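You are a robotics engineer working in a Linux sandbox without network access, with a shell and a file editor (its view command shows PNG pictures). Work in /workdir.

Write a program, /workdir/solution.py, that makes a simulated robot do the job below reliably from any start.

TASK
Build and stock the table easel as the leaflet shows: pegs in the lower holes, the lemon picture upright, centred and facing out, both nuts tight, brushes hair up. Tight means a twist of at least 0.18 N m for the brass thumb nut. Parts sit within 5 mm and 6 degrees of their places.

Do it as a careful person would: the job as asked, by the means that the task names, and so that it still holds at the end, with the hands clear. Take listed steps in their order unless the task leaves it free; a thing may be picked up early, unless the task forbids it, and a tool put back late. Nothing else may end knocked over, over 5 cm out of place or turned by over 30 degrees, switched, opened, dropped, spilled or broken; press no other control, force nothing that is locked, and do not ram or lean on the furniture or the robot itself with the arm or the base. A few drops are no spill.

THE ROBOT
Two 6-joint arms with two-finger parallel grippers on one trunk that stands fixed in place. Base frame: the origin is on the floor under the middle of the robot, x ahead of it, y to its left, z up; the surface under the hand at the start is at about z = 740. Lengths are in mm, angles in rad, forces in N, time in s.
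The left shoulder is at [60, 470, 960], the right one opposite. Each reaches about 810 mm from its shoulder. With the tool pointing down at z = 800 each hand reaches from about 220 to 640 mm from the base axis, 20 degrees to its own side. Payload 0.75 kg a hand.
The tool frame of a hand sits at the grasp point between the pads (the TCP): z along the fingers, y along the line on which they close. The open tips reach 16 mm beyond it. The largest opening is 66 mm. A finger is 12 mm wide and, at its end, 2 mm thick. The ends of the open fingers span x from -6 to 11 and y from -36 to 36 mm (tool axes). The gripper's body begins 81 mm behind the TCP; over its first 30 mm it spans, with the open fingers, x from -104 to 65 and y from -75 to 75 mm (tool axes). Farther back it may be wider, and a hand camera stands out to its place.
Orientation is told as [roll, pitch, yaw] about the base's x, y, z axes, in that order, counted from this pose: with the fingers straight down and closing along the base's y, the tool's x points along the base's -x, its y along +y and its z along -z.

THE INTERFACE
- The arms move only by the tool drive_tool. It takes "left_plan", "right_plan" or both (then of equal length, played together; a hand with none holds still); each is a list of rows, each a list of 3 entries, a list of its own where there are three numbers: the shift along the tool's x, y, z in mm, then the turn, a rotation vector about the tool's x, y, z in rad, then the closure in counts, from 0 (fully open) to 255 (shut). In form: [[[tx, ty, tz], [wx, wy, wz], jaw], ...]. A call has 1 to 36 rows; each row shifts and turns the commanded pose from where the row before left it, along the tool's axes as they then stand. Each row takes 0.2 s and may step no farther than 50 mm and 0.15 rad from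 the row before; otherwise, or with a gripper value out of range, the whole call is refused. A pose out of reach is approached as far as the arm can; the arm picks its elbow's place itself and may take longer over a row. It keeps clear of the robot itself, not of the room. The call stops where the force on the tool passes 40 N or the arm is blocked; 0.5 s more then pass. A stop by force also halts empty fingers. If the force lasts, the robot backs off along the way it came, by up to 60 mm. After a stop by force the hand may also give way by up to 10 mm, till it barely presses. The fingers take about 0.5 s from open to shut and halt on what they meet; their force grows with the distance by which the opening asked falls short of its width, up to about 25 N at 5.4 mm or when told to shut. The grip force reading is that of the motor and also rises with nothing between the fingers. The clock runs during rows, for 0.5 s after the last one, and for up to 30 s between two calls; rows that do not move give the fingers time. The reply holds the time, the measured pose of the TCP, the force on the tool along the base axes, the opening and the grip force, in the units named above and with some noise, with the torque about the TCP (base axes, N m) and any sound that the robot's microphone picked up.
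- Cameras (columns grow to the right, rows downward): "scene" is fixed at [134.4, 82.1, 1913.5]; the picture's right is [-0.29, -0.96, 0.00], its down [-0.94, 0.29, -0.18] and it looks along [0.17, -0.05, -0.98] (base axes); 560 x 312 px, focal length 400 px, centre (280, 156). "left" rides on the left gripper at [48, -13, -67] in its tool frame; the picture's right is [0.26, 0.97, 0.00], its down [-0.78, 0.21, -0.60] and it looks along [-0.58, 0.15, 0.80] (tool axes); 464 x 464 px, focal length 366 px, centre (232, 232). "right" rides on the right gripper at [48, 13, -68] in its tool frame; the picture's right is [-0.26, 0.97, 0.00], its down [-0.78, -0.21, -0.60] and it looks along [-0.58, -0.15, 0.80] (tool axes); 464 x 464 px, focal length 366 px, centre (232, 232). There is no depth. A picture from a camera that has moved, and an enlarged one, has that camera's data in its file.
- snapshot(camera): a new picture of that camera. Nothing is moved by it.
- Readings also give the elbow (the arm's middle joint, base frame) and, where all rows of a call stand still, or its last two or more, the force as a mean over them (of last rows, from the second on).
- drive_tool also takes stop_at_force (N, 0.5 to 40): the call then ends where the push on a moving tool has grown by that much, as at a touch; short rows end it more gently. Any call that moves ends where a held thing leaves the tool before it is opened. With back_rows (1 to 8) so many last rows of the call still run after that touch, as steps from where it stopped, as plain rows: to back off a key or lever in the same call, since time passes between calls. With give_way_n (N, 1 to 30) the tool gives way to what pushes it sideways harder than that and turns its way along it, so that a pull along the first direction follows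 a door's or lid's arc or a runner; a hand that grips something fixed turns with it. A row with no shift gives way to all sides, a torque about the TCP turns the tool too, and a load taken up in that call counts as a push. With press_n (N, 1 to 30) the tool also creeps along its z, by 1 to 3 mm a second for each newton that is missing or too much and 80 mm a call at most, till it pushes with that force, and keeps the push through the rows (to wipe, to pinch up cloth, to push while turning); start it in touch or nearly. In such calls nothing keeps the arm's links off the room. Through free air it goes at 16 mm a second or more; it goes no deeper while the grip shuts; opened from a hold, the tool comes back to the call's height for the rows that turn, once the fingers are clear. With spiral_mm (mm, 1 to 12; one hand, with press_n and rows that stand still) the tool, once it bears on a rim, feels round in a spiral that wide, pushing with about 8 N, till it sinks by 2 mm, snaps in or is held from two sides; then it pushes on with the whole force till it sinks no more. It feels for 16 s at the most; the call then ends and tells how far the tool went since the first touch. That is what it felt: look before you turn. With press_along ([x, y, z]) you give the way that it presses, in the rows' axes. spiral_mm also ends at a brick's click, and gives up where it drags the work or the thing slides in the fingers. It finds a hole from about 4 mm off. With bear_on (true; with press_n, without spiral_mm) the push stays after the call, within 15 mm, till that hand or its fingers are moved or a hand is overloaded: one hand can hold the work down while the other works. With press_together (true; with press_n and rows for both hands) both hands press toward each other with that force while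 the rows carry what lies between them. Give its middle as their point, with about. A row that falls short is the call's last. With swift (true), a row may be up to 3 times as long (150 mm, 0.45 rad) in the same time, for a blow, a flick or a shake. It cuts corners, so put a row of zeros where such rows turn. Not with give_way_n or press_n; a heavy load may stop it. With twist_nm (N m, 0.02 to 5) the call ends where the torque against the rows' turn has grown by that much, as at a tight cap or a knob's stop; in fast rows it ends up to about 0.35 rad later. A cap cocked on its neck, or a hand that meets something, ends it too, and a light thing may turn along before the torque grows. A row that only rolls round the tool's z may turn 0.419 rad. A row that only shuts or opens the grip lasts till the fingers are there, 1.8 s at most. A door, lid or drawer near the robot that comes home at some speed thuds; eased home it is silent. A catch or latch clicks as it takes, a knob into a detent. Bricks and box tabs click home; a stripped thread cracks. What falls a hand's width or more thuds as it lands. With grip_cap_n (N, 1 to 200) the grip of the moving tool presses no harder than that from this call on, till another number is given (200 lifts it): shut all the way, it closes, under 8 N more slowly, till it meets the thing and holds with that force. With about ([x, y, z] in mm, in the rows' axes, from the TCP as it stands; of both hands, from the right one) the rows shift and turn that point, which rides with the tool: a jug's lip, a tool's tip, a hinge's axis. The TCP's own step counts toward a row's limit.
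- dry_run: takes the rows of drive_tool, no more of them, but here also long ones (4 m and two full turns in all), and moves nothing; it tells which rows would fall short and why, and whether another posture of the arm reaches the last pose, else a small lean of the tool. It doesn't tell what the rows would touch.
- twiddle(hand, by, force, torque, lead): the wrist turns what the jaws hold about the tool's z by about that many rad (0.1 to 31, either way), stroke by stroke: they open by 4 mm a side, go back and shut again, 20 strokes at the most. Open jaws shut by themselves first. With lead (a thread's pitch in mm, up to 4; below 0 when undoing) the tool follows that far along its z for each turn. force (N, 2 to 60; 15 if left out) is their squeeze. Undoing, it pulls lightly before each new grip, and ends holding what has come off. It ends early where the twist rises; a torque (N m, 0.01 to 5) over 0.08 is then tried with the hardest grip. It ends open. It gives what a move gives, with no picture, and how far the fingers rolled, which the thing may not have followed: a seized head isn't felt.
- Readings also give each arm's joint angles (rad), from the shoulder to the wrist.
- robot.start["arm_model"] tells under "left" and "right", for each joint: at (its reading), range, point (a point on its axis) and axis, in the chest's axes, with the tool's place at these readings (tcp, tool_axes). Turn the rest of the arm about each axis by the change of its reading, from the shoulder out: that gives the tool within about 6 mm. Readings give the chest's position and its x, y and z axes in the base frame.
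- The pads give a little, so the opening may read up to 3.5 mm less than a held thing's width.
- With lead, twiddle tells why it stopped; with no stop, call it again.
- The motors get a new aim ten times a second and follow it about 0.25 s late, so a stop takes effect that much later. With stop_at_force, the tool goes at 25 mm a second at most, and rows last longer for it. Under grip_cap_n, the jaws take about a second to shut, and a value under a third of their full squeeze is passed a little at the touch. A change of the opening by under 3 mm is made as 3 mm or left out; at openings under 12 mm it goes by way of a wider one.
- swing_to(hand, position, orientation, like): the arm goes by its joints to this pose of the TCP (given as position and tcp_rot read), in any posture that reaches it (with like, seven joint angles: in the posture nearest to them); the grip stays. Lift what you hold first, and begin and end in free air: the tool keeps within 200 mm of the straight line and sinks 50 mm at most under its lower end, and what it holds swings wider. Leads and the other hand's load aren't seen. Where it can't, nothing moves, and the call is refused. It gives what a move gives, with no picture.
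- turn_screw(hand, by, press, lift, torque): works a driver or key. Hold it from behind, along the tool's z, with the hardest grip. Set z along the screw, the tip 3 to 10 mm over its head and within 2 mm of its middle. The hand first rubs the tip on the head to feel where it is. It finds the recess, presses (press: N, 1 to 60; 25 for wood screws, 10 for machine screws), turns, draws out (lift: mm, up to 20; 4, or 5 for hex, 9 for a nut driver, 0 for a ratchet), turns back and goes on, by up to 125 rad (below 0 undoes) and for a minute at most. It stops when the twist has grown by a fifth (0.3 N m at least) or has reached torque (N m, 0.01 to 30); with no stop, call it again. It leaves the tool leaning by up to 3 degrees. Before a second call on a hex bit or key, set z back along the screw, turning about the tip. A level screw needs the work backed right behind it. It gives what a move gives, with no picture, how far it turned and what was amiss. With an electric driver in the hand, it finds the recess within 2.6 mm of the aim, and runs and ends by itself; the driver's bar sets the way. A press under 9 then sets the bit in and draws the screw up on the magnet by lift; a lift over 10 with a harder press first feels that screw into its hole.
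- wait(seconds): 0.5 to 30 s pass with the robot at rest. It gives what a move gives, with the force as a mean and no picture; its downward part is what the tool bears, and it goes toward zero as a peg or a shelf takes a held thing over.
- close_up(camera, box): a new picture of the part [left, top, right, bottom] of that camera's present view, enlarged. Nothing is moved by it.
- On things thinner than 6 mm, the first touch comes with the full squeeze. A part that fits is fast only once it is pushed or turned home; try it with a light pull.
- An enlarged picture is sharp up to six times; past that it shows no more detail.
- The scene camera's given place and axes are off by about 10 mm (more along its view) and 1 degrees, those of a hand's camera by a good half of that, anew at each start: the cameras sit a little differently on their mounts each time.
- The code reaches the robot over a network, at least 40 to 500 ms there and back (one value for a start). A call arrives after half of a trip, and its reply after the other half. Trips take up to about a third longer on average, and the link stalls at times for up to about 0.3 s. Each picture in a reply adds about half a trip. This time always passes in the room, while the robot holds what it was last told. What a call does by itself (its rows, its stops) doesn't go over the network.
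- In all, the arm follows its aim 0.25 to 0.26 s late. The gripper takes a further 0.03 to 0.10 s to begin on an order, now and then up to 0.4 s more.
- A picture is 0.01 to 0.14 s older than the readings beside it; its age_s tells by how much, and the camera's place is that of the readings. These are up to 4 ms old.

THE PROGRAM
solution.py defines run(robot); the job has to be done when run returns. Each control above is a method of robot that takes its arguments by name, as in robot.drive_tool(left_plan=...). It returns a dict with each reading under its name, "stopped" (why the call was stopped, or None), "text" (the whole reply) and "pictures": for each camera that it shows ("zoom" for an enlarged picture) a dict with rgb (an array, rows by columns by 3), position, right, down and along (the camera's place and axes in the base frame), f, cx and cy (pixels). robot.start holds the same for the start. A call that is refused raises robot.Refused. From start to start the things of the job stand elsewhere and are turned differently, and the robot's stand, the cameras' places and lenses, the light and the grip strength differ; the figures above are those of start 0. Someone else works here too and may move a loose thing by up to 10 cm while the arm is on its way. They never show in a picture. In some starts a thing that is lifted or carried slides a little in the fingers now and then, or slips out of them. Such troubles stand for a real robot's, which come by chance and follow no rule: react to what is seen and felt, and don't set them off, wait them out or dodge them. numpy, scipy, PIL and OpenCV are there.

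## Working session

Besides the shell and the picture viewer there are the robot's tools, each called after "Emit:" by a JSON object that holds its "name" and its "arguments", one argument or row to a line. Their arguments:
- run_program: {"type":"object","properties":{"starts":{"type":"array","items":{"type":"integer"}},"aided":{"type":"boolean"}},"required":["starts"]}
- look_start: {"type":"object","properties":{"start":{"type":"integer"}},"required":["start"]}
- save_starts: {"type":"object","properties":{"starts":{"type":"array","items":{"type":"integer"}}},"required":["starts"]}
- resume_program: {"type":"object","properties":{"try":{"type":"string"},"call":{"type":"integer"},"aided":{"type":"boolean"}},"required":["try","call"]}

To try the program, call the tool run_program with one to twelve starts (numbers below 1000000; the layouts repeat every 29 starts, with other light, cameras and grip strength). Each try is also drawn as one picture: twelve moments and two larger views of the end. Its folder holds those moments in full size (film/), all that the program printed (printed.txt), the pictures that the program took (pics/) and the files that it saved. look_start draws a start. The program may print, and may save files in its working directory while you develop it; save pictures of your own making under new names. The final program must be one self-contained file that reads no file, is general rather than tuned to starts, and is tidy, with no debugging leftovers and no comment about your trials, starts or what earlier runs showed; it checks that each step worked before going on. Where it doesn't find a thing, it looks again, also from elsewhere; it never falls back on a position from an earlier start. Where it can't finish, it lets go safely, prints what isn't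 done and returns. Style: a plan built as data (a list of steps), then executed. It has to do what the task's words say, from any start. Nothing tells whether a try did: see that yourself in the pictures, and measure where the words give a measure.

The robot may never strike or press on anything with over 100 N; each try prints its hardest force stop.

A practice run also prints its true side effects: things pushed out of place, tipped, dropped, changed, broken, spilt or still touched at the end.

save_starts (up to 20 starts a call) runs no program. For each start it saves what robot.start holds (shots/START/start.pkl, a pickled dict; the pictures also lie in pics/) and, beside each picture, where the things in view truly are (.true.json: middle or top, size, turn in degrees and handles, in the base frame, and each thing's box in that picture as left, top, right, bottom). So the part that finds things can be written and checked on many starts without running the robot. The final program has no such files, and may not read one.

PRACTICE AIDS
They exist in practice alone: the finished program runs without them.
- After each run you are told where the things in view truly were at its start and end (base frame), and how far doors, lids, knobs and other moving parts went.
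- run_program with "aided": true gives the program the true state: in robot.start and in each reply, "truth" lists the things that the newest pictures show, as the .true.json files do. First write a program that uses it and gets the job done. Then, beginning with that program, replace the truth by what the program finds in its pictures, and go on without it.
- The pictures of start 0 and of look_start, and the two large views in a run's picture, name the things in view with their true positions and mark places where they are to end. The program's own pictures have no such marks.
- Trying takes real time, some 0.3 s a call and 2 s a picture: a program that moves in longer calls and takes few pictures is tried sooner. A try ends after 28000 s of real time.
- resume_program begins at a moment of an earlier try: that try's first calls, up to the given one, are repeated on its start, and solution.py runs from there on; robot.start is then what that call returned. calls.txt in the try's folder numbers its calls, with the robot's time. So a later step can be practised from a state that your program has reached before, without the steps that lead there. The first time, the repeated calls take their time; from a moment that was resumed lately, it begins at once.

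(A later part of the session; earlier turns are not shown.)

Emit:
{"name": "run_program", "arguments": {
  "starts": [87,89,91,94,96,98,100,103,105,108,111,114]
}}

```text
start 87: the program ran to its end; ended at 2513 s after 1194 calls; force stops 0; side effects: none; picture: runs/044_start87/film.png
truly, at the start (base frame, mm): easel upright middle [400.0, 275.0, 747.0], turned -90.0 degrees; ledge peg middle [596.0, -169.0, 763.0], turned 23.0 degrees; easel upright middle [408.0, 334.0, 747.0], turned -88.0 degrees; ledge peg middle [471.0, -458.0, 763.0], turned -23.0 degrees; canvas ledge middle [369.0, 493.0, 750.0], turned 29.0 degrees; small lemon canvas middle [517.0, -252.0, 811.0], turned -82.0 degrees; canvas clamp middle [360.0, -188.0, 750.0], turned 2.0 degrees; easel head rail middle [394.0, 390.0, 747.0], turned 0.0 degrees; teal water cup middle [292.0, -23.0, 768.0], turned 88.0 degrees; little yellow pot middle [317.0, 138.0, 760.0], turned 114.0 degrees; little green pot middle [300.0, -276.0, 760.0], turned 164.0 degrees; short red brush middle [420.0, -382.0, 819.0], turned -79.0 degrees; short blue brush middle [412.0, -342.0, 819.0], turned -79.0 degrees; brass thumb nut middle [249.0, 67.0, 748.0], turned -99.0 degrees; brass thumb nut middle [299.0, -487.0, 748.0], turned -147.0 degrees; easel base middle [464.0, 50.0, 767.0], turned -90.0 degrees
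truly, at the end (base frame, mm): easel upright middle [492.0, 169.0, 889.0], turned -91.0 degrees; ledge peg middle [464.0, 30.0, 816.0], turned -126.0 degrees; easel upright middle [489.0, 30.0, 889.0], turned -91.0 degrees; ledge peg middle [466.0, 169.0, 816.0], turned 56.0 degrees; canvas ledge middle [471.0, 100.0, 833.0], turned -91.0 degrees; small lemon canvas middle [477.0, 99.0, 901.0], turned -91.0 degrees; canvas clamp middle [496.0, 99.0, 966.0], turned -91.0 degrees; easel head rail middle [510.0, 100.0, 998.0], turned 90.0 degrees; teal water cup middle [461.0, -75.0, 788.0], turned 53.0 degrees; little yellow pot middle [409.0, -50.0, 780.0], turned 82.0 degrees; little green pot middle [408.0, -100.0, 780.0], turned 162.0 degrees; short red brush middle [515.0, -50.0, 835.0], turned -85.0 degrees; short blue brush middle [514.0, -101.0, 835.0], turned -76.0 degrees; brass thumb nut middle [513.0, 169.0, 1013.0], turned -102.0 degrees; brass thumb nut middle [511.0, 29.0, 1013.0], turned 130.0 degrees
  116 s  making room: done
  193 s  fitting the upright 1: done
  278 s  fitting the upright 2: done
  346 s  fitting the peg 1: done
  447 s  fitting the peg 2: done
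  575 s  fitting the ledge: done
  650 s  fitting the canvas: done
  677 s  leaning the canvas: done
  801 s  fitting the clamp: done
  858 s  fitting the rail: done
  944 s  threading the nut 1: done
 1473 s  tightening the nut 1: done
 1478 s  homing the peg 1: done
 1518 s  homing the peg 2: done
 1577 s  threading the nut 2: done
 2022 s  tightening the nut 2: done
 2063 s  homing the peg 1: done
 2108 s  homing the peg 2: done
 2117 s  centring the canvas: done
 2205 s  fitting the green pot: done
 2262 s  fitting the yellow pot: done
 2319 s  fitting the cup: done
 2421 s  fitting the red brush: done
 2476 s  fitting the blue brush: done

start 89: the program ran to its end; ended at 3254 s after 1334 calls; force stops 0; side effects: none; picture: runs/044_start89/film.png
truly, at the start (base frame, mm): easel upright middle [429.0, 322.0, 747.0], turned -86.0 degrees; ledge peg middle [504.0, -401.0, 763.0], turned 162.0 degrees; easel upright middle [434.0, 373.0, 747.0], turned -89.0 degrees; ledge peg middle [369.0, -394.0, 763.0], turned 0.0 degrees; canvas ledge middle [454.0, 450.0, 750.0], turned 7.0 degrees; small lemon canvas middle [701.0, -142.0, 811.0], turned -54.0 degrees; canvas clamp middle [385.0, -131.0, 750.0], turned -3.0 degrees; easel head rail middle [547.0, 597.0, 747.0], turned -158.0 degrees; teal water cup middle [304.0, -241.0, 768.0], turned -91.0 degrees; little yellow pot middle [297.0, 2.0, 760.0], turned 87.0 degrees; little green pot middle [378.0, -228.0, 760.0], turned -163.0 degrees; short red brush middle [462.0, -323.0, 819.0], turned -94.0 degrees; short blue brush middle [464.0, -283.0, 819.0], turned -94.0 degrees; brass thumb nut middle [551.0, -269.0, 748.0], turned -65.0 degrees; brass thumb nut middle [719.0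, -286.0, 748.0], turned 15.0 degrees; easel base middle [514.0, 100.0, 767.0], turned -90.0 degrees
truly, at the end (base frame, mm): easel upright middle [542.0, 81.0, 889.0], turned -90.0 degrees; ledge peg middle [516.0, 80.0, 816.0], turned -87.0 degrees; easel upright middle [542.0, 220.0, 889.0], turned -90.0 degrees; ledge peg middle [516.0, 219.0, 816.0], turned 93.0 degrees; canvas ledge middle [522.0, 151.0, 833.0], turned -90.0 degrees; small lemon canvas middle [528.0, 152.0, 901.0], turned -90.0 degrees; canvas clamp middle [548.0, 150.0, 966.0], turned -90.0 degrees; easel head rail middle [563.0, 150.0, 998.0], turned 90.0 degrees; teal water cup middle [515.0, -24.0, 788.0], turned 1.0 degrees; little yellow pot middle [462.0, 1.0, 780.0], turned 61.0 degrees; little green pot middle [463.0, -50.0, 780.0], turned -140.0 degrees; short red brush middle [569.0, 0.0, 835.0], turned -75.0 degrees; short blue brush middle [568.0, -50.0, 835.0], turned -72.0 degrees; brass thumb nut middle [564.0, 81.0, 1013.0], turned -81.0 degrees; brass thumb nut middle [564.0, 220.0, 1013.0], turned 81.0 degrees
  194 s  making room: done
  344 s  fitting the upright 1: done
  487 s  fitting the upright 2: done
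  565 s  fitting the peg 1: done
  732 s  fitting the peg 2: done
  755 s  fitting the ledge: the ledge is not where it was
  908 s  fitting the ledge: done
 1034 s  fitting the canvas: done
 1074 s  leaning the canvas: done
 1200 s  fitting the clamp: done
 1359 s  fitting the rail: done
 1510 s  threading the nut 1: done
 2103 s  tightening the nut 1: done
 2109 s  homing the peg 1: done
 2120 s  homing the peg 2: done
 2239 s  threading the nut 2: done
 2756 s  tightening the nut 2: done
 2785 s  homing the peg 1: done
 2840 s  homing the peg 2: done
 2846 s  centring the canvas: done
 2938 s  fitting the green pot: done
 3007 s  fitting the yellow pot: done
 3069 s  fitting the cup: done
 3148 s  fitting the red brush: done
 3214 s  fitting the blue brush: done

start 91: the program ran to its end; ended at 3621 s after 1447 calls; force stops 0; side effects: none; picture: runs/044_start91/film.png
truly, at the start (base frame, mm): easel upright middle [433.0, 321.0, 747.0], turned -92.0 degrees; ledge peg middle [282.0, -392.0, 763.0], turned 78.0 degrees; easel upright middle [436.0, 370.0, 747.0], turned -91.0 degrees; ledge peg middle [678.0, -141.0, 763.0], turned 45.0 degrees; canvas ledge middle [416.0, 532.0, 750.0], turned 167.0 degrees; small lemon canvas middle [578.0, -238.0, 811.0], turned -85.0 degrees; canvas clamp middle [364.0, -142.0, 750.0], turned 73.0 degrees; easel head rail middle [514.0, 421.0, 747.0], turned -6.0 degrees; teal water cup middle [364.0, -309.0, 768.0], turned 74.0 degrees; little yellow pot middle [387.0, 42.0, 760.0], turned 170.0 degrees; little green pot middle [268.0, -161.0, 760.0], turned -36.0 degrees; short red brush middle [488.0, -290.0, 819.0], turned -86.0 degrees; short blue brush middle [485.0, -251.0, 819.0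], turned -86.0 degrees; brass thumb nut middle [291.0, 61.0, 748.0], turned 170.0 degrees; brass thumb nut middle [469.0, -400.0, 748.0], turned 95.0 degrees; easel base middle [514.0, 100.0, 767.0], turned -90.0 degrees
truly, at the end (base frame, mm): easel upright middle [543.0, 81.0, 889.0], turned -90.0 degrees; ledge peg middle [518.0, 220.0, 816.0], turned 124.0 degrees; easel upright middle [543.0, 220.0, 889.0], turned -90.0 degrees; ledge peg middle [517.0, 81.0, 816.0], turned 124.0 degrees; canvas ledge middle [523.0, 150.0, 833.0], turned -90.0 degrees; small lemon canvas middle [530.0, 151.0, 901.0], turned -90.0 degrees; canvas clamp middle [549.0, 151.0, 966.0], turned -90.0 degrees; easel head rail middle [563.0, 151.0, 998.0], turned -90.0 degrees; teal water cup middle [515.0, -24.0, 788.0], turned -60.0 degrees; little yellow pot middle [463.0, 0.0, 780.0], turned 178.0 degrees; little green pot middle [462.0, -49.0, 780.0], turned -76.0 degrees; short red brush middle [570.0, 0.0, 835.0], turned -4.0 degrees; short blue brush middle [569.0, -50.0, 835.0], turned -83.0 degrees; brass thumb nut middle [565.0, 220.0, 1013.0], turned -148.0 degrees; brass thumb nut middle [565.0, 81.0, 1013.0], turned 103.0 degrees
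  405 s  making room: done
  506 s  fitting the upright 1: done
  586 s  fitting the upright 2: done
  683 s  fitting the peg 1: done
  823 s  fitting the peg 2: done
  983 s  fitting the ledge: done
 1097 s  fitting the canvas: done
 1115 s  leaning the canvas: done
 1245 s  fitting the clamp: done
 1371 s  fitting the rail: done
 1503 s  threading the nut 1: done
 2112 s  tightening the nut 1: done
 2115 s  homing the peg 1: done
 2122 s  homing the peg 2: done
 2188 s  threading the nut 2: done
 2714 s  tightening the nut 2: done
 2745 s  homing the peg 1: done
 2783 s  homing the peg 2: done
 2790 s  centring the canvas: done
 2938 s  fitting the green pot: done
 3099 s  fitting the yellow pot: done
 3197 s  fitting the cup: done
 3364 s  fitting the red brush: the red brush does not go in
 3451 s  fitting the red brush: done
 3577 s  fitting the blue brush: done

start 94: the program ran to its end; ended at 2337 s after 991 calls; force stops 0; side effects: none; picture: runs/044_start94/film.png
truly, at the start (base frame, mm): easel upright middle [417.0, 273.0, 747.0], turned -82.0 degrees; ledge peg middle [658.0, -323.0, 763.0], turned -146.0 degrees; easel upright middle [452.0, 337.0, 747.0], turned -89.0 degrees; ledge peg middle [413.0, -402.0, 763.0], turned -87.0 degrees; canvas ledge middle [490.0, 553.0, 750.0], turned -8.0 degrees; small lemon canvas middle [691.0, -140.0, 811.0], turned -73.0 degrees; canvas clamp middle [344.0, -231.0, 750.0], turned 125.0 degrees; easel head rail middle [388.0, 424.0, 747.0], turned 22.0 degrees; teal water cup middle [327.0, -476.0, 768.0], turned 72.0 degrees; little yellow pot middle [482.0, -402.0, 760.0], turned -24.0 degrees; little green pot middle [451.0, -491.0, 760.0], turned -27.0 degrees; short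 red brush middle [501.0, -339.0, 819.0], turned -85.0 degrees; short blue brush middle [498.0, -299.0, 819.0], turned -85.0 degrees; brass thumb nut middle [362.0, -62.0, 748.0], turned 141.0 degrees; brass thumb nut middle [353.0, -380.0, 748.0], turned -116.0 degrees; easel base middle [514.0, 50.0, 767.0], turned -90.0 degrees
truly, at the end (base frame, mm): easel upright middle [557.0, 172.0, 889.0], turned -93.0 degrees; ledge peg middle [524.0, 33.0, 816.0], turned -81.0 degrees; easel upright middle [550.0, 32.0, 889.0], turned -93.0 degrees; ledge peg middle [530.0, 173.0, 816.0], turned 57.0 degrees; canvas ledge middle [534.0, 104.0, 832.0], turned -93.0 degrees; small lemon canvas middle [435.0, 100.0, 763.0], turned -90.0 degrees; canvas clamp middle [344.0, -231.0, 750.0], turned 125.0 degrees; easel head rail middle [388.0, 424.0, 747.0], turned 22.0 degrees; teal water cup middle [327.0, -476.0, 768.0], turned 72.0 degrees; little yellow pot middle [482.0, -402.0, 760.0], turned -24.0 degrees; little green pot middle [451.0, -491.0, 760.0], turned -27.0 degrees; short red brush middle [501.0, -339.0, 819.0], turned -85.0 degrees; short blue brush middle [498.0, -299.0, 819.0], turned -85.0 degrees; brass thumb nut middle [362.0, -62.0, 748.0], turned 141.0 degrees; brass thumb nut middle [353.0, -380.0, 748.0], turned -116.0 degrees
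  211 s  making room: done
  291 s  fitting the upright 1: done
  397 s  fitting the upright 2: done
  480 s  fitting the peg 1: done
  638 s  fitting the peg 2: done
  755 s  fitting the ledge: done
  976 s  fitting the canvas: the canvas is not seen in its place
 1513 s  fitting the canvas: not found: canvas
 1536 s  fitting the canvas: there is no way to grasp the canvas
 1866 s  fitting the canvas: there is no way to grasp the canvas
 1900 s  fitting the canvas: there is no way to grasp the canvas
 1922 s  fitting the canvas: there is no way to grasp the canvas
 1952 s  fitting the canvas: there is no way to grasp the canvas
 1978 s  fitting the canvas: there is no way to grasp the canvas
 2330 s  fitting the canvas: there is no way to grasp the canvas
fitting the canvas: given up. Not done: canvas, clamp, rail, nut 1, peg 1, peg 2, nut 2, green pot, yellow pot, cup, red brush, blue brush

start 96: the program ran to its end; ended at 2963 s after 1255 calls; force stops 0; side effects: none; picture: runs/044_start96/film.png
truly, at the start (base frame, mm): easel upright middle [460.0, 364.0, 747.0], turned -93.0 degrees; ledge peg middle [497.0, -73.0, 763.0], turned -120.0 degrees; easel upright middle [477.0, 420.0, 747.0], turned -90.0 degrees; canvas ledge middle [385.0, 648.0, 750.0], turned 144.0 degrees; small lemon canvas middle [635.0, -165.0, 811.0], turned -79.0 degrees; canvas clamp middle [371.0, -94.0, 750.0], turned 7.0 degrees; easel head rail middle [404.0, 491.0, 747.0], turned 175.0 degrees; teal water cup middle [386.0, -327.0, 768.0], turned -91.0 degrees; little yellow pot middle [608.0, -312.0, 760.0], turned 74.0 degrees; little green pot middle [336.0, -180.0, 760.0], turned -105.0 degrees; short red brush middle [482.0, -293.0, 819.0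], turned -84.0 degrees; short blue brush middle [478.0, -253.0, 819.0], turned -84.0 degrees; brass thumb nut middle [328.0, -273.0, 748.0], turned 25.0 degrees; brass thumb nut middle [570.0, -56.0, 748.0], turned 22.0 degrees; easel base middle [514.0, 150.0, 767.0], turned -90.0 degrees; peg holder middle [476.0, -233.0, 752.0], turned -84.0 degrees
truly, at the end (base frame, mm): easel upright middle [542.0, 270.0, 889.0], turned -90.0 degrees; ledge peg middle [517.0, 270.0, 816.0], turned 101.0 degrees; easel upright middle [542.0, 131.0, 889.0], turned -90.0 degrees; ledge peg middle [516.0, 130.0, 816.0], turned 93.0 degrees; canvas ledge middle [522.0, 201.0, 833.0], turned -90.0 degrees; small lemon canvas middle [529.0, 201.0, 901.0], turned -90.0 degrees; canvas clamp middle [548.0, 200.0, 966.0], turned -90.0 degrees; easel head rail middle [562.0, 201.0, 998.0], turned -90.0 degrees; teal water cup middle [515.0, 26.0, 788.0], turned 18.0 degrees; little yellow pot middle [462.0, 51.0, 780.0], turned 86.0 degrees; little green pot middle [463.0, 1.0, 780.0], turned -166.0 degrees; short red brush middle [569.0, 51.0, 835.0], turned -78.0 degrees; short blue brush middle [569.0, 1.0, 835.0], turned -22.0 degrees; brass thumb nut middle [564.0, 131.0, 1013.0], turned 149.0 degrees; brass thumb nut middle [564.0, 270.0, 1013.0], turned 109.0 degrees
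  126 s  making room: done
  275 s  fitting the upright 1: done
  340 s  fitting the upright 2: done
  470 s  fitting the peg 1: done
  552 s  fitting the peg 2: done
  659 s  fitting the ledge: done
  772 s  fitting the canvas: done
  810 s  leaning the canvas: done
  954 s  fitting the clamp: done
 1034 s  fitting the rail: done
 1165 s  threading the nut 1: done
 1701 s  tightening the nut 1: done
 1707 s  homing the peg 1: done
 1719 s  homing the peg 2: done
 1843 s  threading the nut 2: done
 2333 s  tightening the nut 2: done
 2372 s  homing the peg 1: done
 2410 s  homing the peg 2: done
 2416 s  centring the canvas: done
 2523 s  fitting the green pot: done
 2665 s  fitting the yellow pot: done
 2729 s  fitting the cup: done
 2821 s  fitting the red brush: done
 2924 s  fitting the blue brush: done

start 98: the program ran to its end; ended at 3741 s after 1643 calls; force stops 0; side effects: none; picture: runs/044_start98/film.png
truly, at the start (base frame, mm): easel upright middle [486.0, 279.0, 747.0], turned -86.0 degrees; ledge peg middle [455.0, -106.0, 763.0], turned -1.0 degrees; easel upright middle [497.0, 341.0, 747.0], turned -94.0 degrees; ledge peg middle [392.0, -510.0, 763.0], turned -162.0 degrees; canvas ledge middle [448.0, 477.0, 750.0], turned 162.0 degrees; small lemon canvas middle [744.0, -158.0, 811.0], turned -115.0 degrees; canvas clamp middle [393.0, 101.0, 750.0], turned -124.0 degrees; easel head rail middle [494.0, 390.0, 747.0], turned 0.0 degrees; teal water cup middle [589.0, -440.0, 768.0], turned -157.0 degrees; little yellow pot middle [389.0, -150.0, 760.0], turned -15.0 degrees; little green pot middle [449.0, -198.0, 760.0], turned -150.0 degrees; short red brush middle [542.0, -356.0, 819.0], turned -81.0 degrees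; short blue brush middle [536.0, -317.0, 819.0], turned -81.0 degrees; brass thumb nut middle [445.0, -316.0, 748.0], turned -102.0 degrees; brass thumb nut middle [360.0, -218.0, 748.0], turned 135.0 degrees; easel base middle [564.0, 50.0, 767.0], turned -90.0 degrees
truly, at the end (base frame, mm): easel upright middle [592.0, 31.0, 889.0], turned -90.0 degrees; ledge peg middle [567.0, 170.0, 816.0], turned -125.0 degrees; easel upright middle [592.0, 170.0, 889.0], turned -90.0 degrees; ledge peg middle [561.0, 31.0, 816.0], turned -86.0 degrees; canvas ledge middle [573.0, 101.0, 832.0], turned -90.0 degrees; small lemon canvas middle [579.0, 101.0, 901.0], turned -90.0 degrees; canvas clamp middle [598.0, 100.0, 965.0], turned -90.0 degrees; easel head rail middle [613.0, 101.0, 998.0], turned -90.0 degrees; teal water cup middle [565.0, -74.0, 788.0], turned -155.0 degrees; little yellow pot middle [513.0, -49.0, 780.0], turned -52.0 degrees; little green pot middle [512.0, -100.0, 780.0], turned -147.0 degrees; short red brush middle [619.0, -49.0, 835.0], turned -76.0 degrees; short blue brush middle [619.0, -99.0, 835.0], turned -69.0 degrees; brass thumb nut middle [614.0, 170.0, 1013.0], turned -58.0 degrees; brass thumb nut middle [614.0, 31.0, 1013.0], turned 165.0 degrees
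  256 s  making room: the rail is not where it was
  327 s  making room: done
  414 s  fitting the upright 1: done
  469 s  fitting the upright 2: done
  624 s  fitting the peg 1: done
  714 s  fitting the peg 2: done
  852 s  fitting the ledge: done
  948 s  fitting the canvas: done
  959 s  leaning the canvas: done
 1070 s  fitting the clamp: done
 1120 s  fitting the rail: the rail is not where it was
 1198 s  fitting the rail: done
 1304 s  threading the nut 1: done
 2170 s  tightening the nut 1: done
 2174 s  homing the peg 1: done
 2179 s  homing the peg 2: done
 2275 s  threading the nut 2: done
 2818 s  tightening the nut 2: done
 2863 s  homing the peg 1: done
 2896 s  homing the peg 2: done
 2905 s  centring the canvas: done
 3060 s  fitting the green pot: done
 3130 s  fitting the yellow pot: done
 3196 s  fitting the cup: done
 3356 s  fitting the red brush: the red brush does not go in
 3472 s  fitting the red brush: the red brush does not go in
 3473 s  fitting the red brush: the red brush cannot be brought there as it is held
 3575 s  fitting the red brush: done
 3703 s  fitting the blue brush: done
Not done: the peg 1 has left its place

start 100: the program ran to its end; ended at 607 s after 199 calls; force stops 0; side effects: none; picture: runs/044_start100/film.png
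truly, at the start (base frame, mm): easel upright middle [420.0, 315.0, 747.0], turned -91.0 degrees; ledge peg middle [503.0, -200.0, 747.0], turned -86.0 degrees; easel upright middle [404.0, 374.0, 747.0], turned -89.0 degrees; ledge peg middle [430.0, -419.0, 763.0], turned 130.0 degrees; canvas ledge middle [473.0, 569.0, 750.0], turned 161.0 degrees; small lemon canvas middle [570.0, -270.0, 811.0], turned -124.0 degrees; canvas clamp middle [417.0, -139.0, 750.0], turned -2.0 degrees; easel head rail middle [454.0, 451.0, 747.0], turned -6.0 degrees; teal water cup middle [309.0, -11.0, 768.0], turned -14.0 degrees; little yellow pot middle [358.0, -207.0, 760.0], turned 17.0 degrees; little green pot middle [405.0, 117.0, 760.0], turned 84.0 degrees; short red brush middle [444.0, -338.0, 819.0], turned -87.0 degrees; short blue brush middle [442.0, -298.0, 819.0], turned -87.0 degrees; brass thumb nut middle [328.0, 145.0, 748.0], turned -146.0 degrees; brass thumb nut middle [365.0, -385.0, 748.0], turned 68.0 degrees; peg holder middle [441.0, -278.0, 752.0], turned -87.0 degrees
truly, at the end (base frame, mm): easel upright middle [420.0, 315.0, 747.0], turned -91.0 degrees; ledge peg middle [503.0, -200.0, 747.0], turned -86.0 degrees; easel upright middle [404.0, 374.0, 747.0], turned -89.0 degrees; canvas ledge middle [473.0, 569.0, 750.0], turned 161.0 degrees; small lemon canvas middle [570.0, -270.0, 811.0], turned -124.0 degrees; canvas clamp middle [417.0, -139.0, 750.0], turned -2.0 degrees; easel head rail middle [454.0, 451.0, 747.0], turned -6.0 degrees; teal water cup middle [309.0, -11.0, 768.0], turned -14.0 degrees; little yellow pot middle [358.0, -207.0, 760.0], turned 17.0 degrees; little green pot middle [405.0, 117.0, 760.0], turned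 84.0 degrees; short red brush middle [444.0, -338.0, 819.0], turned -87.0 degrees; short blue brush middle [442.0, -298.0, 819.0], turned -87.0 degrees; brass thumb nut middle [328.0, 145.0, 748.0], turned -146.0 degrees; brass thumb nut middle [365.0, -385.0, 748.0], turned 68.0 degrees
not found: ledge. Not done: upright 1, upright 2, peg 1, peg 2, ledge, canvas, clamp, rail, nut 1, nut 2, green pot, yellow pot, cup, red brush, blue brush

start 103: the program ran to its end; ended at 2330 s after 880 calls; force stops 0; side effects: none; picture: runs/044_start103/film.png
truly, at the start (base frame, mm): easel upright middle [450.0, 417.0, 747.0], turned -87.0 degrees; ledge peg middle [632.0, 205.0, 763.0], turned -112.0 degrees; easel upright middle [457.0, 472.0, 747.0], turned -91.0 degrees; ledge peg middle [524.0, -74.0, 763.0], turned -86.0 degrees; canvas ledge middle [403.0, 685.0, 750.0], turned -90.0 degrees; small lemon canvas middle [662.0, -68.0, 811.0], turned -78.0 degrees; canvas clamp middle [360.0, -45.0, 750.0], turned -8.0 degrees; easel head rail middle [461.0, 545.0, 747.0], turned 178.0 degrees; teal water cup middle [307.0, -156.0, 768.0], turned -149.0 degrees; little yellow pot middle [627.0, -300.0, 760.0], turned 15.0 degrees; little green pot middle [323.0, 136.0, 760.0], turned -6.0 degrees; short red brush middle [432.0, -246.0, 819.0], turned -89.0 degrees; short blue brush middle [431.0, -206.0, 819.0], turned -89.0 degrees; brass thumb nut middle [635.0, 66.0, 748.0], turned 70.0 degrees; brass thumb nut middle [345.0, -260.0, 748.0], turned 58.0 degrees; peg holder middle [430.0, -186.0, 752.0], turned -89.0 degrees
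truly, at the end (base frame, mm): easel upright middle [510.0, 322.0, 889.0], turned -92.0 degrees; ledge peg middle [381.0, 120.0, 747.0], turned -30.0 degrees; easel upright middle [506.0, 182.0, 889.0], turned -92.0 degrees; ledge peg middle [524.0, -74.0, 763.0], turned -86.0 degrees; canvas ledge middle [403.0, 685.0, 750.0], turned -90.0 degrees; small lemon canvas middle [662.0, -68.0, 811.0], turned -78.0 degrees; canvas clamp middle [360.0, -45.0, 750.0], turned -8.0 degrees; easel head rail middle [461.0, 545.0, 747.0], turned 178.0 degrees; teal water cup middle [307.0, -156.0, 768.0], turned -149.0 degrees; little green pot middle [323.0, 136.0, 760.0], turned -6.0 degrees; short red brush middle [432.0, -246.0, 819.0], turned -89.0 degrees; short blue brush middle [431.0, -206.0, 819.0], turned -89.0 degrees; brass thumb nut middle [442.0, 449.0, 748.0], turned -179.0 degrees
  373 s  making room: done
  453 s  fitting the upright 1: done
  507 s  fitting the upright 2: done
  570 s  fitting the peg 1: there is no way to grasp the peg 1
  609 s  fitting the peg 1: there is no way to grasp the peg 1
  799 s  fitting the peg 1: there is no way to grasp the peg 1
  908 s  fitting the peg 1: there is no way to grasp the peg 1
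 1342 s  fitting the peg 1: not found: peg 1
 1768 s  fitting the peg 1: there is no way to grasp the peg 1
 1921 s  fitting the peg 1: there is no way to grasp the peg 1
 1974 s  fitting the peg 1: there is no way to grasp the peg 1
 2315 s  fitting the peg 1: there is no way to grasp the peg 1
fitting the peg 1: given up. Not done: peg 1, peg 2, ledge, canvas, clamp, rail, nut 1, nut 2, green pot, yellow pot, cup, red brush, blue brush

start 105: the program ran to its end; ended at 2804 s after 1343 calls; force stops 0; side effects: none; picture: runs/044_start105/film.png
truly, at the start (base frame, mm): easel upright middle [416.0, 372.0, 747.0], turned -86.0 degrees; ledge peg middle [593.0, -43.0, 763.0], turned 7.0 degrees; easel upright middle [394.0, 426.0, 747.0], turned -89.0 degrees; ledge peg middle [317.0, -348.0, 763.0], turned -37.0 degrees; canvas ledge middle [372.0, 627.0, 750.0], turned -41.0 degrees; small lemon canvas middle [543.0, -179.0, 811.0], turned -96.0 degrees; canvas clamp middle [362.0, -97.0, 750.0], turned -12.0 degrees; easel head rail middle [362.0, 502.0, 747.0], turned -177.0 degrees; teal water cup middle [349.0, -291.0, 768.0], turned -8.0 degrees; little yellow pot middle [322.0, -206.0, 760.0], turned 60.0 degrees; little green pot middle [270.0, 232.0, 760.0], turned -97.0 degrees; short red brush middle [440.0, -313.0, 819.0], turned -87.0 degrees; short blue brush middle [438.0, -273.0, 819.0], turned -87.0 degrees; brass thumb nut middle [290.0, -8.0, 748.0], turned 161.0 degrees; brass thumb nut middle [322.0, 47.0, 748.0], turned -32.0 degrees; peg holder middle [437.0, -253.0, 752.0], turned -87.0 degrees
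truly, at the end (base frame, mm): easel upright middle [488.0, 129.0, 889.0], turned -91.0 degrees; ledge peg middle [463.0, 130.0, 816.0], turned 86.0 degrees; easel upright middle [491.0, 268.0, 889.0], turned -91.0 degrees; ledge peg middle [466.0, 269.0, 816.0], turned -81.0 degrees; canvas ledge middle [470.0, 199.0, 833.0], turned -91.0 degrees; small lemon canvas middle [476.0, 198.0, 901.0], turned -91.0 degrees; canvas clamp middle [496.0, 198.0, 966.0], turned -91.0 degrees; easel head rail middle [510.0, 199.0, 998.0], turned -91.0 degrees; teal water cup middle [460.0, 25.0, 788.0], turned 92.0 degrees; little yellow pot middle [406.0, 50.0, 780.0], turned 124.0 degrees; little green pot middle [406.0, 0.0, 780.0], turned -40.0 degrees; short red brush middle [514.0, 49.0, 835.0], turned -69.0 degrees; short blue brush middle [513.0, -2.0, 835.0], turned -48.0 degrees; brass thumb nut middle [513.0, 268.0, 1013.0], turned 161.0 degrees; brass thumb nut middle [511.0, 129.0, 1013.0], turned 33.0 degrees
  259 s  making room: done
  388 s  fitting the upright 1: done
  466 s  fitting the upright 2: done
  550 s  fitting the peg 1: done
  635 s  fitting the peg 2: the peg 2 is not where it was
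  700 s  fitting the peg 2: done
  811 s  fitting the ledge: done
  888 s  fitting the canvas: done
  900 s  leaning the canvas: done
 1034 s  fitting the clamp: done
 1089 s  fitting the rail: done
 1163 s  threading the nut 1: done
 1609 s  tightening the nut 1: done
 1612 s  homing the peg 1: done
 1615 s  homing the peg 2: done
 1687 s  threading the nut 2: done
 2110 s  tightening the nut 2: done
 2145 s  homing the peg 1: done
 2184 s  homing the peg 2: done
 2199 s  centring the canvas: the right arm cannot go straight there
 2208 s  centring the canvas: done
 2326 s  fitting the green pot: the green pot does not go in
 2440 s  fitting the green pot: done
 2508 s  fitting the yellow pot: done
 2574 s  fitting the cup: done
 2661 s  fitting the red brush: done
 2770 s  fitting the blue brush: done

start 108: the program ran to its end; ended at 3217 s after 1517 calls; force stops 0; side effects: none; picture: runs/044_start108/film.png
truly, at the start (base frame, mm): easel upright middle [449.0, 207.0, 747.0], turned -93.0 degrees; ledge peg middle [434.0, -223.0, 763.0], turned 122.0 degrees; easel upright middle [433.0, 273.0, 747.0], turned -85.0 degrees; ledge peg middle [621.0, -102.0, 763.0], turned -130.0 degrees; canvas ledge middle [447.0, 461.0, 750.0], turned -135.0 degrees; small lemon canvas middle [685.0, -329.0, 811.0], turned -105.0 degrees; canvas clamp middle [365.0, -261.0, 750.0], turned -90.0 degrees; easel head rail middle [409.0, 337.0, 747.0], turned -3.0 degrees; teal water cup middle [297.0, -51.0, 768.0], turned 12.0 degrees; little yellow pot middle [290.0, -177.0, 760.0], turned 34.0 degrees; little green pot middle [311.0, -329.0, 760.0], turned 90.0 degrees; short red brush middle [495.0, -369.0, 819.0], turned -90.0 degrees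; short blue brush middle [495.0, -329.0, 819.0], turned -90.0 degrees; brass thumb nut middle [385.0, -2.0, 748.0], turned 3.0 degrees; brass thumb nut middle [313.0, -443.0, 748.0], turned 117.0 degrees; easel base middle [514.0, 0.0, 767.0], turned -90.0 degrees
truly, at the end (base frame, mm): easel upright middle [542.0, -19.0, 889.0], turned -90.0 degrees; ledge peg middle [517.0, 119.0, 816.0], turned -86.0 degrees; easel upright middle [542.0, 120.0, 889.0], turned -90.0 degrees; ledge peg middle [516.0, -19.0, 816.0], turned -80.0 degrees; canvas ledge middle [522.0, 50.0, 832.0], turned -90.0 degrees; small lemon canvas middle [529.0, 52.0, 901.0], turned -90.0 degrees; canvas clamp middle [548.0, 50.0, 966.0], turned -90.0 degrees; easel head rail middle [562.0, 50.0, 998.0], turned -90.0 degrees; teal water cup middle [515.0, -124.0, 788.0], turned -39.0 degrees; little yellow pot middle [463.0, -99.0, 780.0], turned 56.0 degrees; little green pot middle [463.0, -149.0, 780.0], turned 100.0 degrees; short red brush middle [570.0, -100.0, 835.0], turned -99.0 degrees; short blue brush middle [569.0, -150.0, 835.0], turned -108.0 degrees; brass thumb nut middle [564.0, 119.0, 1013.0], turned -61.0 degrees; brass thumb nut middle [564.0, -19.0, 1013.0], turned 8.0 degrees
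  179 s  making room: done
  367 s  fitting the upright 1: done
  477 s  fitting the upright 2: done
  551 s  fitting the peg 1: done
  617 s  fitting the peg 2: done
  792 s  fitting the ledge: done
  875 s  fitting the canvas: done
  886 s  leaning the canvas: done
  991 s  fitting the clamp: done
 1153 s  fitting the rail: done
 1306 s  threading the nut 1: done
 1957 s  tightening the nut 1: done
 2002 s  homing the peg 1: done
 2012 s  homing the peg 2: done
 2033 s  threading the nut 2: the nut 2 is not where it was
 2111 s  threading the nut 2: done
 2621 s  tightening the nut 2: done
 2672 s  homing the peg 1: done
 2724 s  homing the peg 2: done
 2787 s  centring the canvas: done
 2849 s  fitting the green pot: done
 2913 s  fitting the yellow pot: done
 2991 s  fitting the cup: the cup does not go in
 3067 s  fitting the cup: done
 3132 s  fitting the red brush: done
 3181 s  fitting the blue brush: done

start 111: the program ran to its end; ended at 4563 s after 1939 calls; force stops 0; side effects: none; picture: runs/044_start111/film.png
truly, at the start (base frame, mm): easel upright middle [453.0, 225.0, 747.0], turned -85.0 degrees; ledge peg middle [401.0, -190.0, 763.0], turned 84.0 degrees; easel upright middle [450.0, 280.0, 747.0], turned -90.0 degrees; ledge peg middle [379.0, -79.0, 763.0], turned -127.0 degrees; canvas ledge middle [465.0, 369.0, 750.0], turned 159.0 degrees; small lemon canvas middle [550.0, -285.0, 811.0], turned -95.0 degrees; canvas clamp middle [402.0, -244.0, 750.0], turned 2.0 degrees; easel head rail middle [461.0, 533.0, 747.0], turned -147.0 degrees; teal water cup middle [381.0, -473.0, 768.0], turned 94.0 degrees; little yellow pot middle [358.0, -326.0, 760.0], turned -158.0 degrees; little green pot middle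 [352.0, -24.0, 760.0], turned 127.0 degrees; short red brush middle [466.0, -467.0, 819.0], turned -89.0 degrees; short blue brush middle [465.0, -427.0, 819.0], turned -89.0 degrees; brass thumb nut middle [653.0, -432.0, 748.0], turned -141.0 degrees; brass thumb nut middle [289.0, -167.0, 748.0], turned 159.0 degrees; easel base middle [514.0, 0.0, 767.0], turned -90.0 degrees
truly, at the end (base frame, mm): easel upright middle [542.0, -20.0, 889.0], turned -90.0 degrees; easel upright middle [543.0, 120.0, 889.0], turned -90.0 degrees; canvas ledge middle [523.0, 51.0, 832.0], turned -90.0 degrees; small lemon canvas middle [529.0, 53.0, 901.0], turned -90.0 degrees; canvas clamp middle [549.0, 50.0, 965.0], turned -90.0 degrees; easel head rail middle [563.0, 50.0, 998.0], turned 90.0 degrees; teal water cup middle [381.0, -473.0, 768.0], turned 94.0 degrees; little yellow pot middle [358.0, -326.0, 760.0], turned -158.0 degrees; little green pot middle [462.0, -149.0, 780.0], turned 114.0 degrees; short red brush middle [466.0, -467.0, 819.0], turned -89.0 degrees; short blue brush middle [465.0, -427.0, 819.0], turned -89.0 degrees; brass thumb nut middle [564.0, -20.0, 1013.0], turned -139.0 degrees; brass thumb nut middle [565.0, 120.0, 1013.0], turned 176.0 degrees
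  122 s  making room: done
  159 s  fitting the upright 1: the upright 1 is not where it was
  236 s  fitting the upright 1: done
  373 s  fitting the upright 2: the upright 2 does not go in
  397 s  fitting the upright 2: done
  573 s  fitting the peg 1: the peg 1 does not go in
  676 s  fitting the peg 1: done
  758 s  fitting the peg 2: done
  900 s  fitting the ledge: done
  980 s  fitting the canvas: done
  991 s  leaning the canvas: done
 1088 s  fitting the clamp: done
 1226 s  fitting the rail: done
 1296 s  threading the nut 1: done
 2018 s  tightening the nut 1: done
 2071 s  homing the peg 1: done
 2165 s  homing the peg 2: done
 2252 s  threading the nut 2: done
 2841 s  tightening the nut 2: done
 2944 s  homing the peg 1: done
 3004 s  homing the peg 2: done
 3008 s  centring the canvas: done
 3108 s  fitting the green pot: the green pot is not seen in its place
 3588 s  fitting the green pot: not found: green pot
 4067 s  fitting the green pot: not found: green pot
 4558 s  fitting the green pot: not found: green pot
fitting the green pot: out of time. Not done: green pot, yellow pot, cup, red brush, blue brush

start 114: the program ran to its end; ended at 1395 s after 663 calls; force stops 0; side effects: none; picture: runs/044_start114/film.png
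truly, at the start (base frame, mm): easel upright middle [478.0, 307.0, 747.0], turned -89.0 degrees; ledge peg middle [577.0, -280.0, 763.0], turned -48.0 degrees; easel upright middle [483.0, 381.0, 747.0], turned -82.0 degrees; ledge peg middle [396.0, 99.0, 763.0], turned 99.0 degrees; canvas ledge middle [428.0, 620.0, 750.0], turned -19.0 degrees; small lemon canvas middle [673.0, -183.0, 811.0], turned -121.0 degrees; canvas clamp middle [380.0, -148.0, 750.0], turned -2.0 degrees; easel head rail middle [440.0, 474.0, 747.0], turned -18.0 degrees; teal water cup middle [327.0, -371.0, 768.0], turned 159.0 degrees; little yellow pot middle [387.0, 38.0, 760.0], turned -50.0 degrees; little green pot middle [354.0, -61.0, 760.0], turned -82.0 degrees; short blue brush middle [482.0, -297.0, 819.0], turned -94.0 degrees; brass thumb nut middle [376.0, -274.0, 748.0], turned -47.0 degrees; brass thumb nut middle [262.0, -27.0, 748.0], turned -110.0 degrees; easel base middle [514.0, 100.0, 767.0], turned -90.0 degrees; peg holder middle [484.0, -277.0, 752.0], turned -94.0 degrees
truly, at the end (base frame, mm): easel upright middle [547.0, 75.0, 889.0], turned -92.0 degrees; ledge peg middle [322.0, 39.0, 747.0], turned 178.0 degrees; easel upright middle [622.0, 346.0, 758.0], turned 165.0 degrees; ledge peg middle [396.0, 99.0, 763.0], turned 99.0 degrees; canvas ledge middle [428.0, 620.0, 750.0], turned -19.0 degrees; small lemon canvas middle [673.0, -183.0, 811.0], turned -121.0 degrees; canvas clamp middle [380.0, -148.0, 750.0], turned -2.0 degrees; easel head rail middle [440.0, 474.0, 747.0], turned -18.0 degrees; teal water cup middle [327.0, -371.0, 768.0], turned 159.0 degrees; little yellow pot middle [387.0, 38.0, 760.0], turned -50.0 degrees; little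 green pot middle [354.0, -61.0, 760.0], turned -82.0 degrees; brass thumb nut middle [376.0, -274.0, 748.0], turned -47.0 degrees; brass thumb nut middle [262.0, -27.0, 748.0], turned -110.0 degrees; easel base middle [520.0, 96.0, 767.0], turned -92.0 degrees; leaflet middle [766.0, 343.0, 873.0], turned -97.0 degrees
  295 s  making room: done
  408 s  fitting the upright 1: done
  508 s  fitting the upright 2: the upright 2 does not go in
  636 s  fitting the upright 2: the upright 2 does not go in
  830 s  fitting the upright 2: the upright 2 does not go in
  971 s  fitting the upright 2: the upright 2 does not go in
 1034 s  fitting the upright 2: the upright 2 does not go in
 1114 s  fitting the upright 2: the upright 2 does not go in
 1206 s  fitting the upright 2: the upright 2 does not go in
 1264 s  fitting the upright 2: the upright 2 does not go in
 1379 s  fitting the upright 2: the upright 2 does not go in
fitting the upright 2: given up. Not done: upright 2, peg 1, peg 2, ledge, canvas, clamp, rail, nut 1, nut 2, green pot, yellow pot, cup, red brush, blue brush
the left arm was stopped in row 17 (left hand): the held thing left the tool; the commanded pose is now the measured one
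```

```bash
cd /workdir; ls runs/044_start100 runs/044_start100/pics | head -50
```

```text
runs/044_start100:
calls.txt
film
film.png
pics
printed.txt
solution.py

runs/044_start100/pics:
000_left.json
000_left.png
000_right.json
000_right.png
000_scene.json
000_scene.png
006_left.json
006_left.png
009_left.json
009_left.png
011_left.json
011_left.png
014_left.json
014_left.png
016_left.json
016_left.png
019_left.json
019_left.png
022_left.json
022_left.png
025_left.json
025_left.png
029_right.json
029_right.png
032_right.json
032_right.png
034_right.json
034_right.png
037_right.json
037_right.png
040_right.json
040_right.png
043_right.json
043_right.png
046_right.json
046_right.png
049_right.json
049_right.png
051_right.json
051_right.png
056_left.json
```

```bash
cd /workdir; for d in runs/044_*; do echo $d $(ls $d/pics/*.png | wc -l) $(ls -t --time-style=+%T -l $d/pics | sed -n 2p | awk '{print $6}') $(stat -c %y $d/printed.txt | cut -c12-19); done; nproc; cp -r src src_bak8; wc -l src/*; cat src/l_plan.py
```

```text
runs/044_start100 90 00:00:00 18:42:51
runs/044_start103 386 00:00:00 19:26:06
runs/044_start105 531 00:00:00 19:48:27
runs/044_start108 551 00:00:00 19:56:23
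runs/044_start111 703 00:00:00 20:25:05
runs/044_start114 312 00:00:00 19:07:15
runs/044_start87 460 00:00:00 19:35:21
runs/044_start89 496 00:00:00 19:51:53
runs/044_start91 554 00:00:00 20:03:22
runs/044_start94 459 00:00:00 19:25:34
runs/044_start96 476 00:00:00 19:47:03
runs/044_start98 593 00:00:00 20:11:14
2
   167 src/a_geometry.py
   208 src/b_shapes.py
   213 src/c_vision.py
   145 src/d_belief.py
   182 src/e_arm.py
   243 src/f_world.py
   333 src/g_find.py
   311 src/h_grasp.py
   379 src/i_skills.py
   148 src/j_nuts.py
   224 src/k_nudge.py
   254 src/l_plan.py
  2807 total


# ---------------------------------------------------------------- the plan

BOTH, FLAT, RAIL_TOP = tuple(POSTS), np.eye(4), POST_LENGTH + 13.1
PEG_PLACES = {name: shift(11, y, PEG_HOLE) @ turn(Y, -np.pi / 2) for name, y in POSTS.items()}
WELL_PLACES = {colour: shift(*at, PLATE_Z + 1) for colour, at in WELLS.items()}
CANVAS_PLACE = shift(-15.5, 0, 76.5)
PEGS_HOME = [Step(peg, Homing, EASEL, PEG_PLACES[post], posts=(post,)) for peg, post in zip(('peg 1', 'peg 2'), BOTH)]
PLAN = [
    Step('upright 1', Fitting, EASEL, shift(0, -70, 0), SOCKET_DEPTH + 15, SOCKET_DEPTH, 0.9),
    Step('upright 2', Fitting, EASEL, shift(0, 70, 0), SOCKET_DEPTH + 15, SOCKET_DEPTH, 0.9),
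    Step('peg 1', Fitting, EASEL, PEG_PLACES['upright 1'], 35, 18, 0.9, BOTH[:1], out=(-1, 0, 0)),
    Step('peg 2', Fitting, EASEL, PEG_PLACES['upright 2'], 35, 18, 0.9, BOTH[1:], out=(-1, 0, 0)),
    Step('ledge', Fitting, EASEL, shift(0, 0, 62.3), STUD_TOP - 50, POST_LENGTH - 62.3, 1.3, BOTH),
    Step('canvas', Fitting, EASEL, CANVAS_PLACE, 25, 7, 1.8, BOTH, out=(-0.25, 0, 1), slant=0.14),
    Step('canvas', Leaning, EASEL, CANVAS_PLACE, posts=BOTH),
    Step('clamp', Fitting, EASEL, shift(0, 0, 198), STUD_TOP - 186, POST_LENGTH - 206, 1.3, BOTH),
    Step('rail', Fitting, EASEL, shift(0, 0, POST_LENGTH), 38, STUD_TOP - POST_LENGTH, 0.9, BOTH),
    Step('nut 1', Threading, EASEL, shift(0, -70, RAIL_TOP), 27, 12.2, 0.6, BOTH[:1], stroke=0.5),
    Step('nut 1', Tightening, EASEL, shift(0, -70, RAIL_TOP), 27, 12.2, 0.6, BOTH[:1]),
    *PEGS_HOME,
    Step('nut 2', Threading, EASEL, shift(0, 70, RAIL_TOP), 27, 12.2, 0.6, BOTH[1:], stroke=0.5),
    Step('nut 2', Tightening, EASEL, shift(0, 70, RAIL_TOP), 27, 12.2, 0.6, BOTH[1:]),
    *[replace(step, pushes=1) for step in PEGS_HOME],
    Step('canvas', Centring, EASEL, CANVAS_PLACE, posts=BOTH),
    Step('green pot', Fitting, FLAT, WELL_PLACES['green'], 34, 19, 0.9),
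    Step('yellow pot', Fitting, FLAT, WELL_PLACES['yellow'], 34, 19, 0.9),
    Step('cup', Fitting, FLAT, WELL_PLACES['teal'], 34, 19, 1.5),
    Step('red brush', Fitting, FLAT, WELL_PLACES['red'], 34, 19, 1.5, lean=16),
    Step('blue brush', Fitting, FLAT, WELL_PLACES['blue'], 34, 19, 1.5, lean=16)]
FITTINGS = [step for step in PLAN if issubclass(step.skill, Fitting)]
TWINS = {'upright 1': 'upright 2', 'peg 1': 'peg 2', 'nut 1': 'nut 2'}
MIDDLE = (-150, 150)
PATIENCE = 4400  # s, after which nothing more is begun
FAULTS = (Trouble, ArithmeticError, LookupError, ValueError)


def imagined(world, moves=()):
    """A copy of the world in which some things have been moved."""
    dream = copy.deepcopy(world, {id(world.robot): world.robot})
    for name, T in moves:
        dream.relocate(dream[name], T)
    return dream


def rehearse(dream, last=None):
    """Goes through the plan in an imagined world; gives the steps whose things cannot be fetched."""
    blocked = []
    for step in FITTINGS[:last]:
        if step.thing not in dream.done:
            if plan_fetch(dream, dream[step.thing], step.target(dream)).cost >= LAST_RESORT:
                blocked.append(step.thing)
            dream.relocate(dream[step.thing], step.home(dream))
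    return blocked


def deal_twins(world):
    """Gives like things to those of their places that are reached more easily."""
    dream = imagined(world)
    for step, following in zip(FITTINGS, FITTINGS[1:]):
        if TWINS.get(step.thing) == following.thing and step.thing not in world.done:
            costs = np.array([[min(plan_fetch(dream, dream[one.thing], other.target(dream)).cost, 50)
                               for other in (step, following)] for one in (step, following)])
            note('twins', step.thing, costs.ravel())
            if costs.trace() > costs[::-1].trace() + 0.5:
                for each in (world, dream):
                    each.swap(step.thing, following.thing)
        if step.thing not in world.done:
            dream.relocate(dream[step.thing], step.home(dream))


def loose_neighbours(world, thing):
    """The things of the job that still lie about and may bar the way to a thing, the likeliest first."""
    others = [world[step.thing] for step in FITTINGS if step.thing not in world.done and step.thing != thing.name]
    apart = {other: norm(other.middle - thing.middle) - other.shape.radius for other in others if other.found}
    return [other for other in sorted(apart, key=apart.get)[:3] if apart[other] < thing.shape.radius + 150]


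def clearings(world, thing):
    """Carries, of a thing, of its neighbours or of the base, that may make it easier to fetch."""
    for each in [thing] + loose_neighbours(world, thing):
        ys = (-800, world['base'].T[1, 3] - 330) if each.kind == 'canvas' else MIDDLE if each is thing else (-500, 600)
        for carry in plan_moves(world, each, ys)[:4]:
            yield each, carry
    for carry in plan_pulls(world):
        yield world['base'], carry


def grasp_cost(world, name):
    return min(link(reach, reach).cost for reach in pickers(world, world[name]))


def unblocking(world, blocked, name):
    """A thing and a carry of it after which fewer things are blocked, or else the named one can be moved."""
    order, best, least = [step.thing for step in FITTINGS], None, min(grasp_cost(world, name) - 20, 200)
    for thing, carry in clearings(world, world[name]):
        dream = imagined(world, [(thing.name, carry.target.T)])
        last = max(order.index(name), order.index(thing.name)) + 1 if thing.name in order else None
        cost = grasp_cost(dream, name)
        if set(rehearse(dream, last)) <= set(blocked) - {name}:
            return thing, carry
        if cost < least:
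            best, least = (thing, carry), cost
    return best


def make_room(world):
    """Moves what would be out of reach, or in the way, when the easel stands."""
    for arm in world.arms:
        if arm.load:
            put_aside(arm)
    for thing in world.things.values():
        find_again(world, thing)
    blocked = rehearse(imagined(world))
    note('blocked', blocked)
    for name in 2 * blocked:
        found = name in blocked and unblocking(world, blocked, name)
        if found:
            bring(*found)
            blocked = rehearse(imagined(world))
            note('blocked', blocked)
    deal_twins(world)


def bring(thing, carry):
    if thing.kind == 'base':
        return pull(thing, carry)
    take(thing, carry)
    set_down(carry.arm, carry.target)


def clear_the_way(world, thing, target):
    """Moves a thing that cannot be fetched as it lies, or one that bars the way to it."""
    for moved, carry in clearings(world, thing):
        dream = imagined(world, [(moved.name, carry.target.T)])
        if plan_fetch(dream, dream[thing.name], target).cost < np.inf:
            return bring(moved, carry)
    for place in free_places(world, thing, 3, MIDDLE):
        carry = plan_fetch(world, thing, on_table(place))
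        if carry.cost < np.inf:
            return bring(thing, carry)
    if thing.parent is None:
        thing.lose()
    raise Trouble(f'there is no way to grasp the {thing.name}')


def fetch(world, step):
    """Gets a thing into a hand that can take it to its place; after setbacks, by a new grasp."""
    thing, anew = world[step.thing], world.setbacks % 3 == 2
    for _ in range(7):
        for needed in (world['base'], thing):
            find_again(world, needed)
        arm, target = world.holder_of(thing), step.target(world)
        if arm and not anew and Reach(arm, thing, target, held=True).station(0).cost < np.inf:
            return arm
        carry, anew = plan_fetch(world, thing, target), False
        if carry.target is target:
            take(thing, carry)
        elif carry.cost < np.inf:
            bring(thing, carry)
        elif arm:
            put_aside(arm)
        else:
            clear_the_way(world, thing, target)
        note(world)
    raise Trouble(f'the {thing.name} could not be got hold of')


def put_aside(arm):
    places = [on_table(T) for T in free_places(arm.world, arm.load, 60, (-500, 500))]
    set_down(arm, min(places, key=lambda place: Reach(arm, arm.load, place, turns=12, held=True).station(0).cost))


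def recover(world):
    """Notes what a hand has lost, and opens the empty hands."""
    for arm in world.arms:
        if arm.load:
            arm.send([arm.sent] * 3)
        if arm.load and arm.width < 3:
            world.say(f'the {arm.load.name} has slipped out of the hand')
            arm.load.lose()
            arm.load = None
        if not arm.load and arm.width < 10:
            arm.open(40)


def persist(world, what, action, attempts=9):
    """Does something, and after a setback does it again from how things then are. False if it never works."""
    for world.setbacks in range(attempts):
        if world.time > PATIENCE:
            raise Trouble(f'{what}: out of time')
        try:
            action()
            world.say(f'{what}: done')
            return True
        except (*FAULTS, world.robot.Refused) as trouble:
            world.say(f'{what}: {trouble}')
            note('TROUBLE', trouble, '' if isinstance(trouble, Trouble) else __import__('traceback').format_exc())
            recover(world)
    return False


def carry_out(world, step):
    """Does a step. The rest of the job does not rest on a nudge, so one that fails is only reported."""
    what, nudge_only = f'{step.skill.__name__.lower()} the {step.thing}', issubclass(step.skill, Nudging)
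    if not persist(world, what, lambda: step.skill(world, step).run(), 5 if nudge_only else 9):
        if not nudge_only:
            raise Trouble(f'{what}: given up')
        print('Not done:', what)
    world.done.append(step.thing)


def inspect(world):
    """Looks at the easel from several sides; gives the steps whose things are not seen in their places."""
    base, seen = world['base'], set()
    things = [base] + [world[step.thing] for step in FITTINGS]
    for side in (1, -1, -1, 1):
        if len(seen) < len(things):
            unseen = next(thing for thing in things if thing not in seen)
            arm = nearer_arm(world, side * Y)
            postures = viewpoints(arm, (unseen.middle + world['canvas'].middle) / 2, (300, 460), (0.4, 1.4), 4000)
            if reach_any(arm, postures):
                for thing in things:
                    thing.loosen(0.3)
                seen.update(thing for thing, shown in world.look(arm.camera, things).items() if shown)
                note('unseen', [thing.name for thing in things if thing not in seen])
    return [step for step in FITTINGS if not step.sits(world, 5)]


def let_go(world):
    """Puts down what a hand still holds, and takes both hands away."""
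    for arm in sorted(world.arms, key=lambda arm: arm.load is None):
        try:
            if arm.load:
                put_aside(arm)
            park(arm)
        except (*FAULTS, world.robot.Refused) as trouble:
            print(trouble)
            withdraw(arm, WIDEST) if arm.load else None


def run(robot):
    world = World(robot)
    try:
        survey(world)
        persist(world, 'making room', lambda: make_room(world))
        for step in PLAN:
            carry_out(world, step)
        for step in inspect(world):
            print(f'Not done: the {step.thing} has left its place')
    except (*FAULTS, robot.Refused) as trouble:
        print(f'{trouble}. Not done:', ', '.join(dict.fromkeys(step.thing for step in PLAN[len(world.done):])))
    let_go(world)
```

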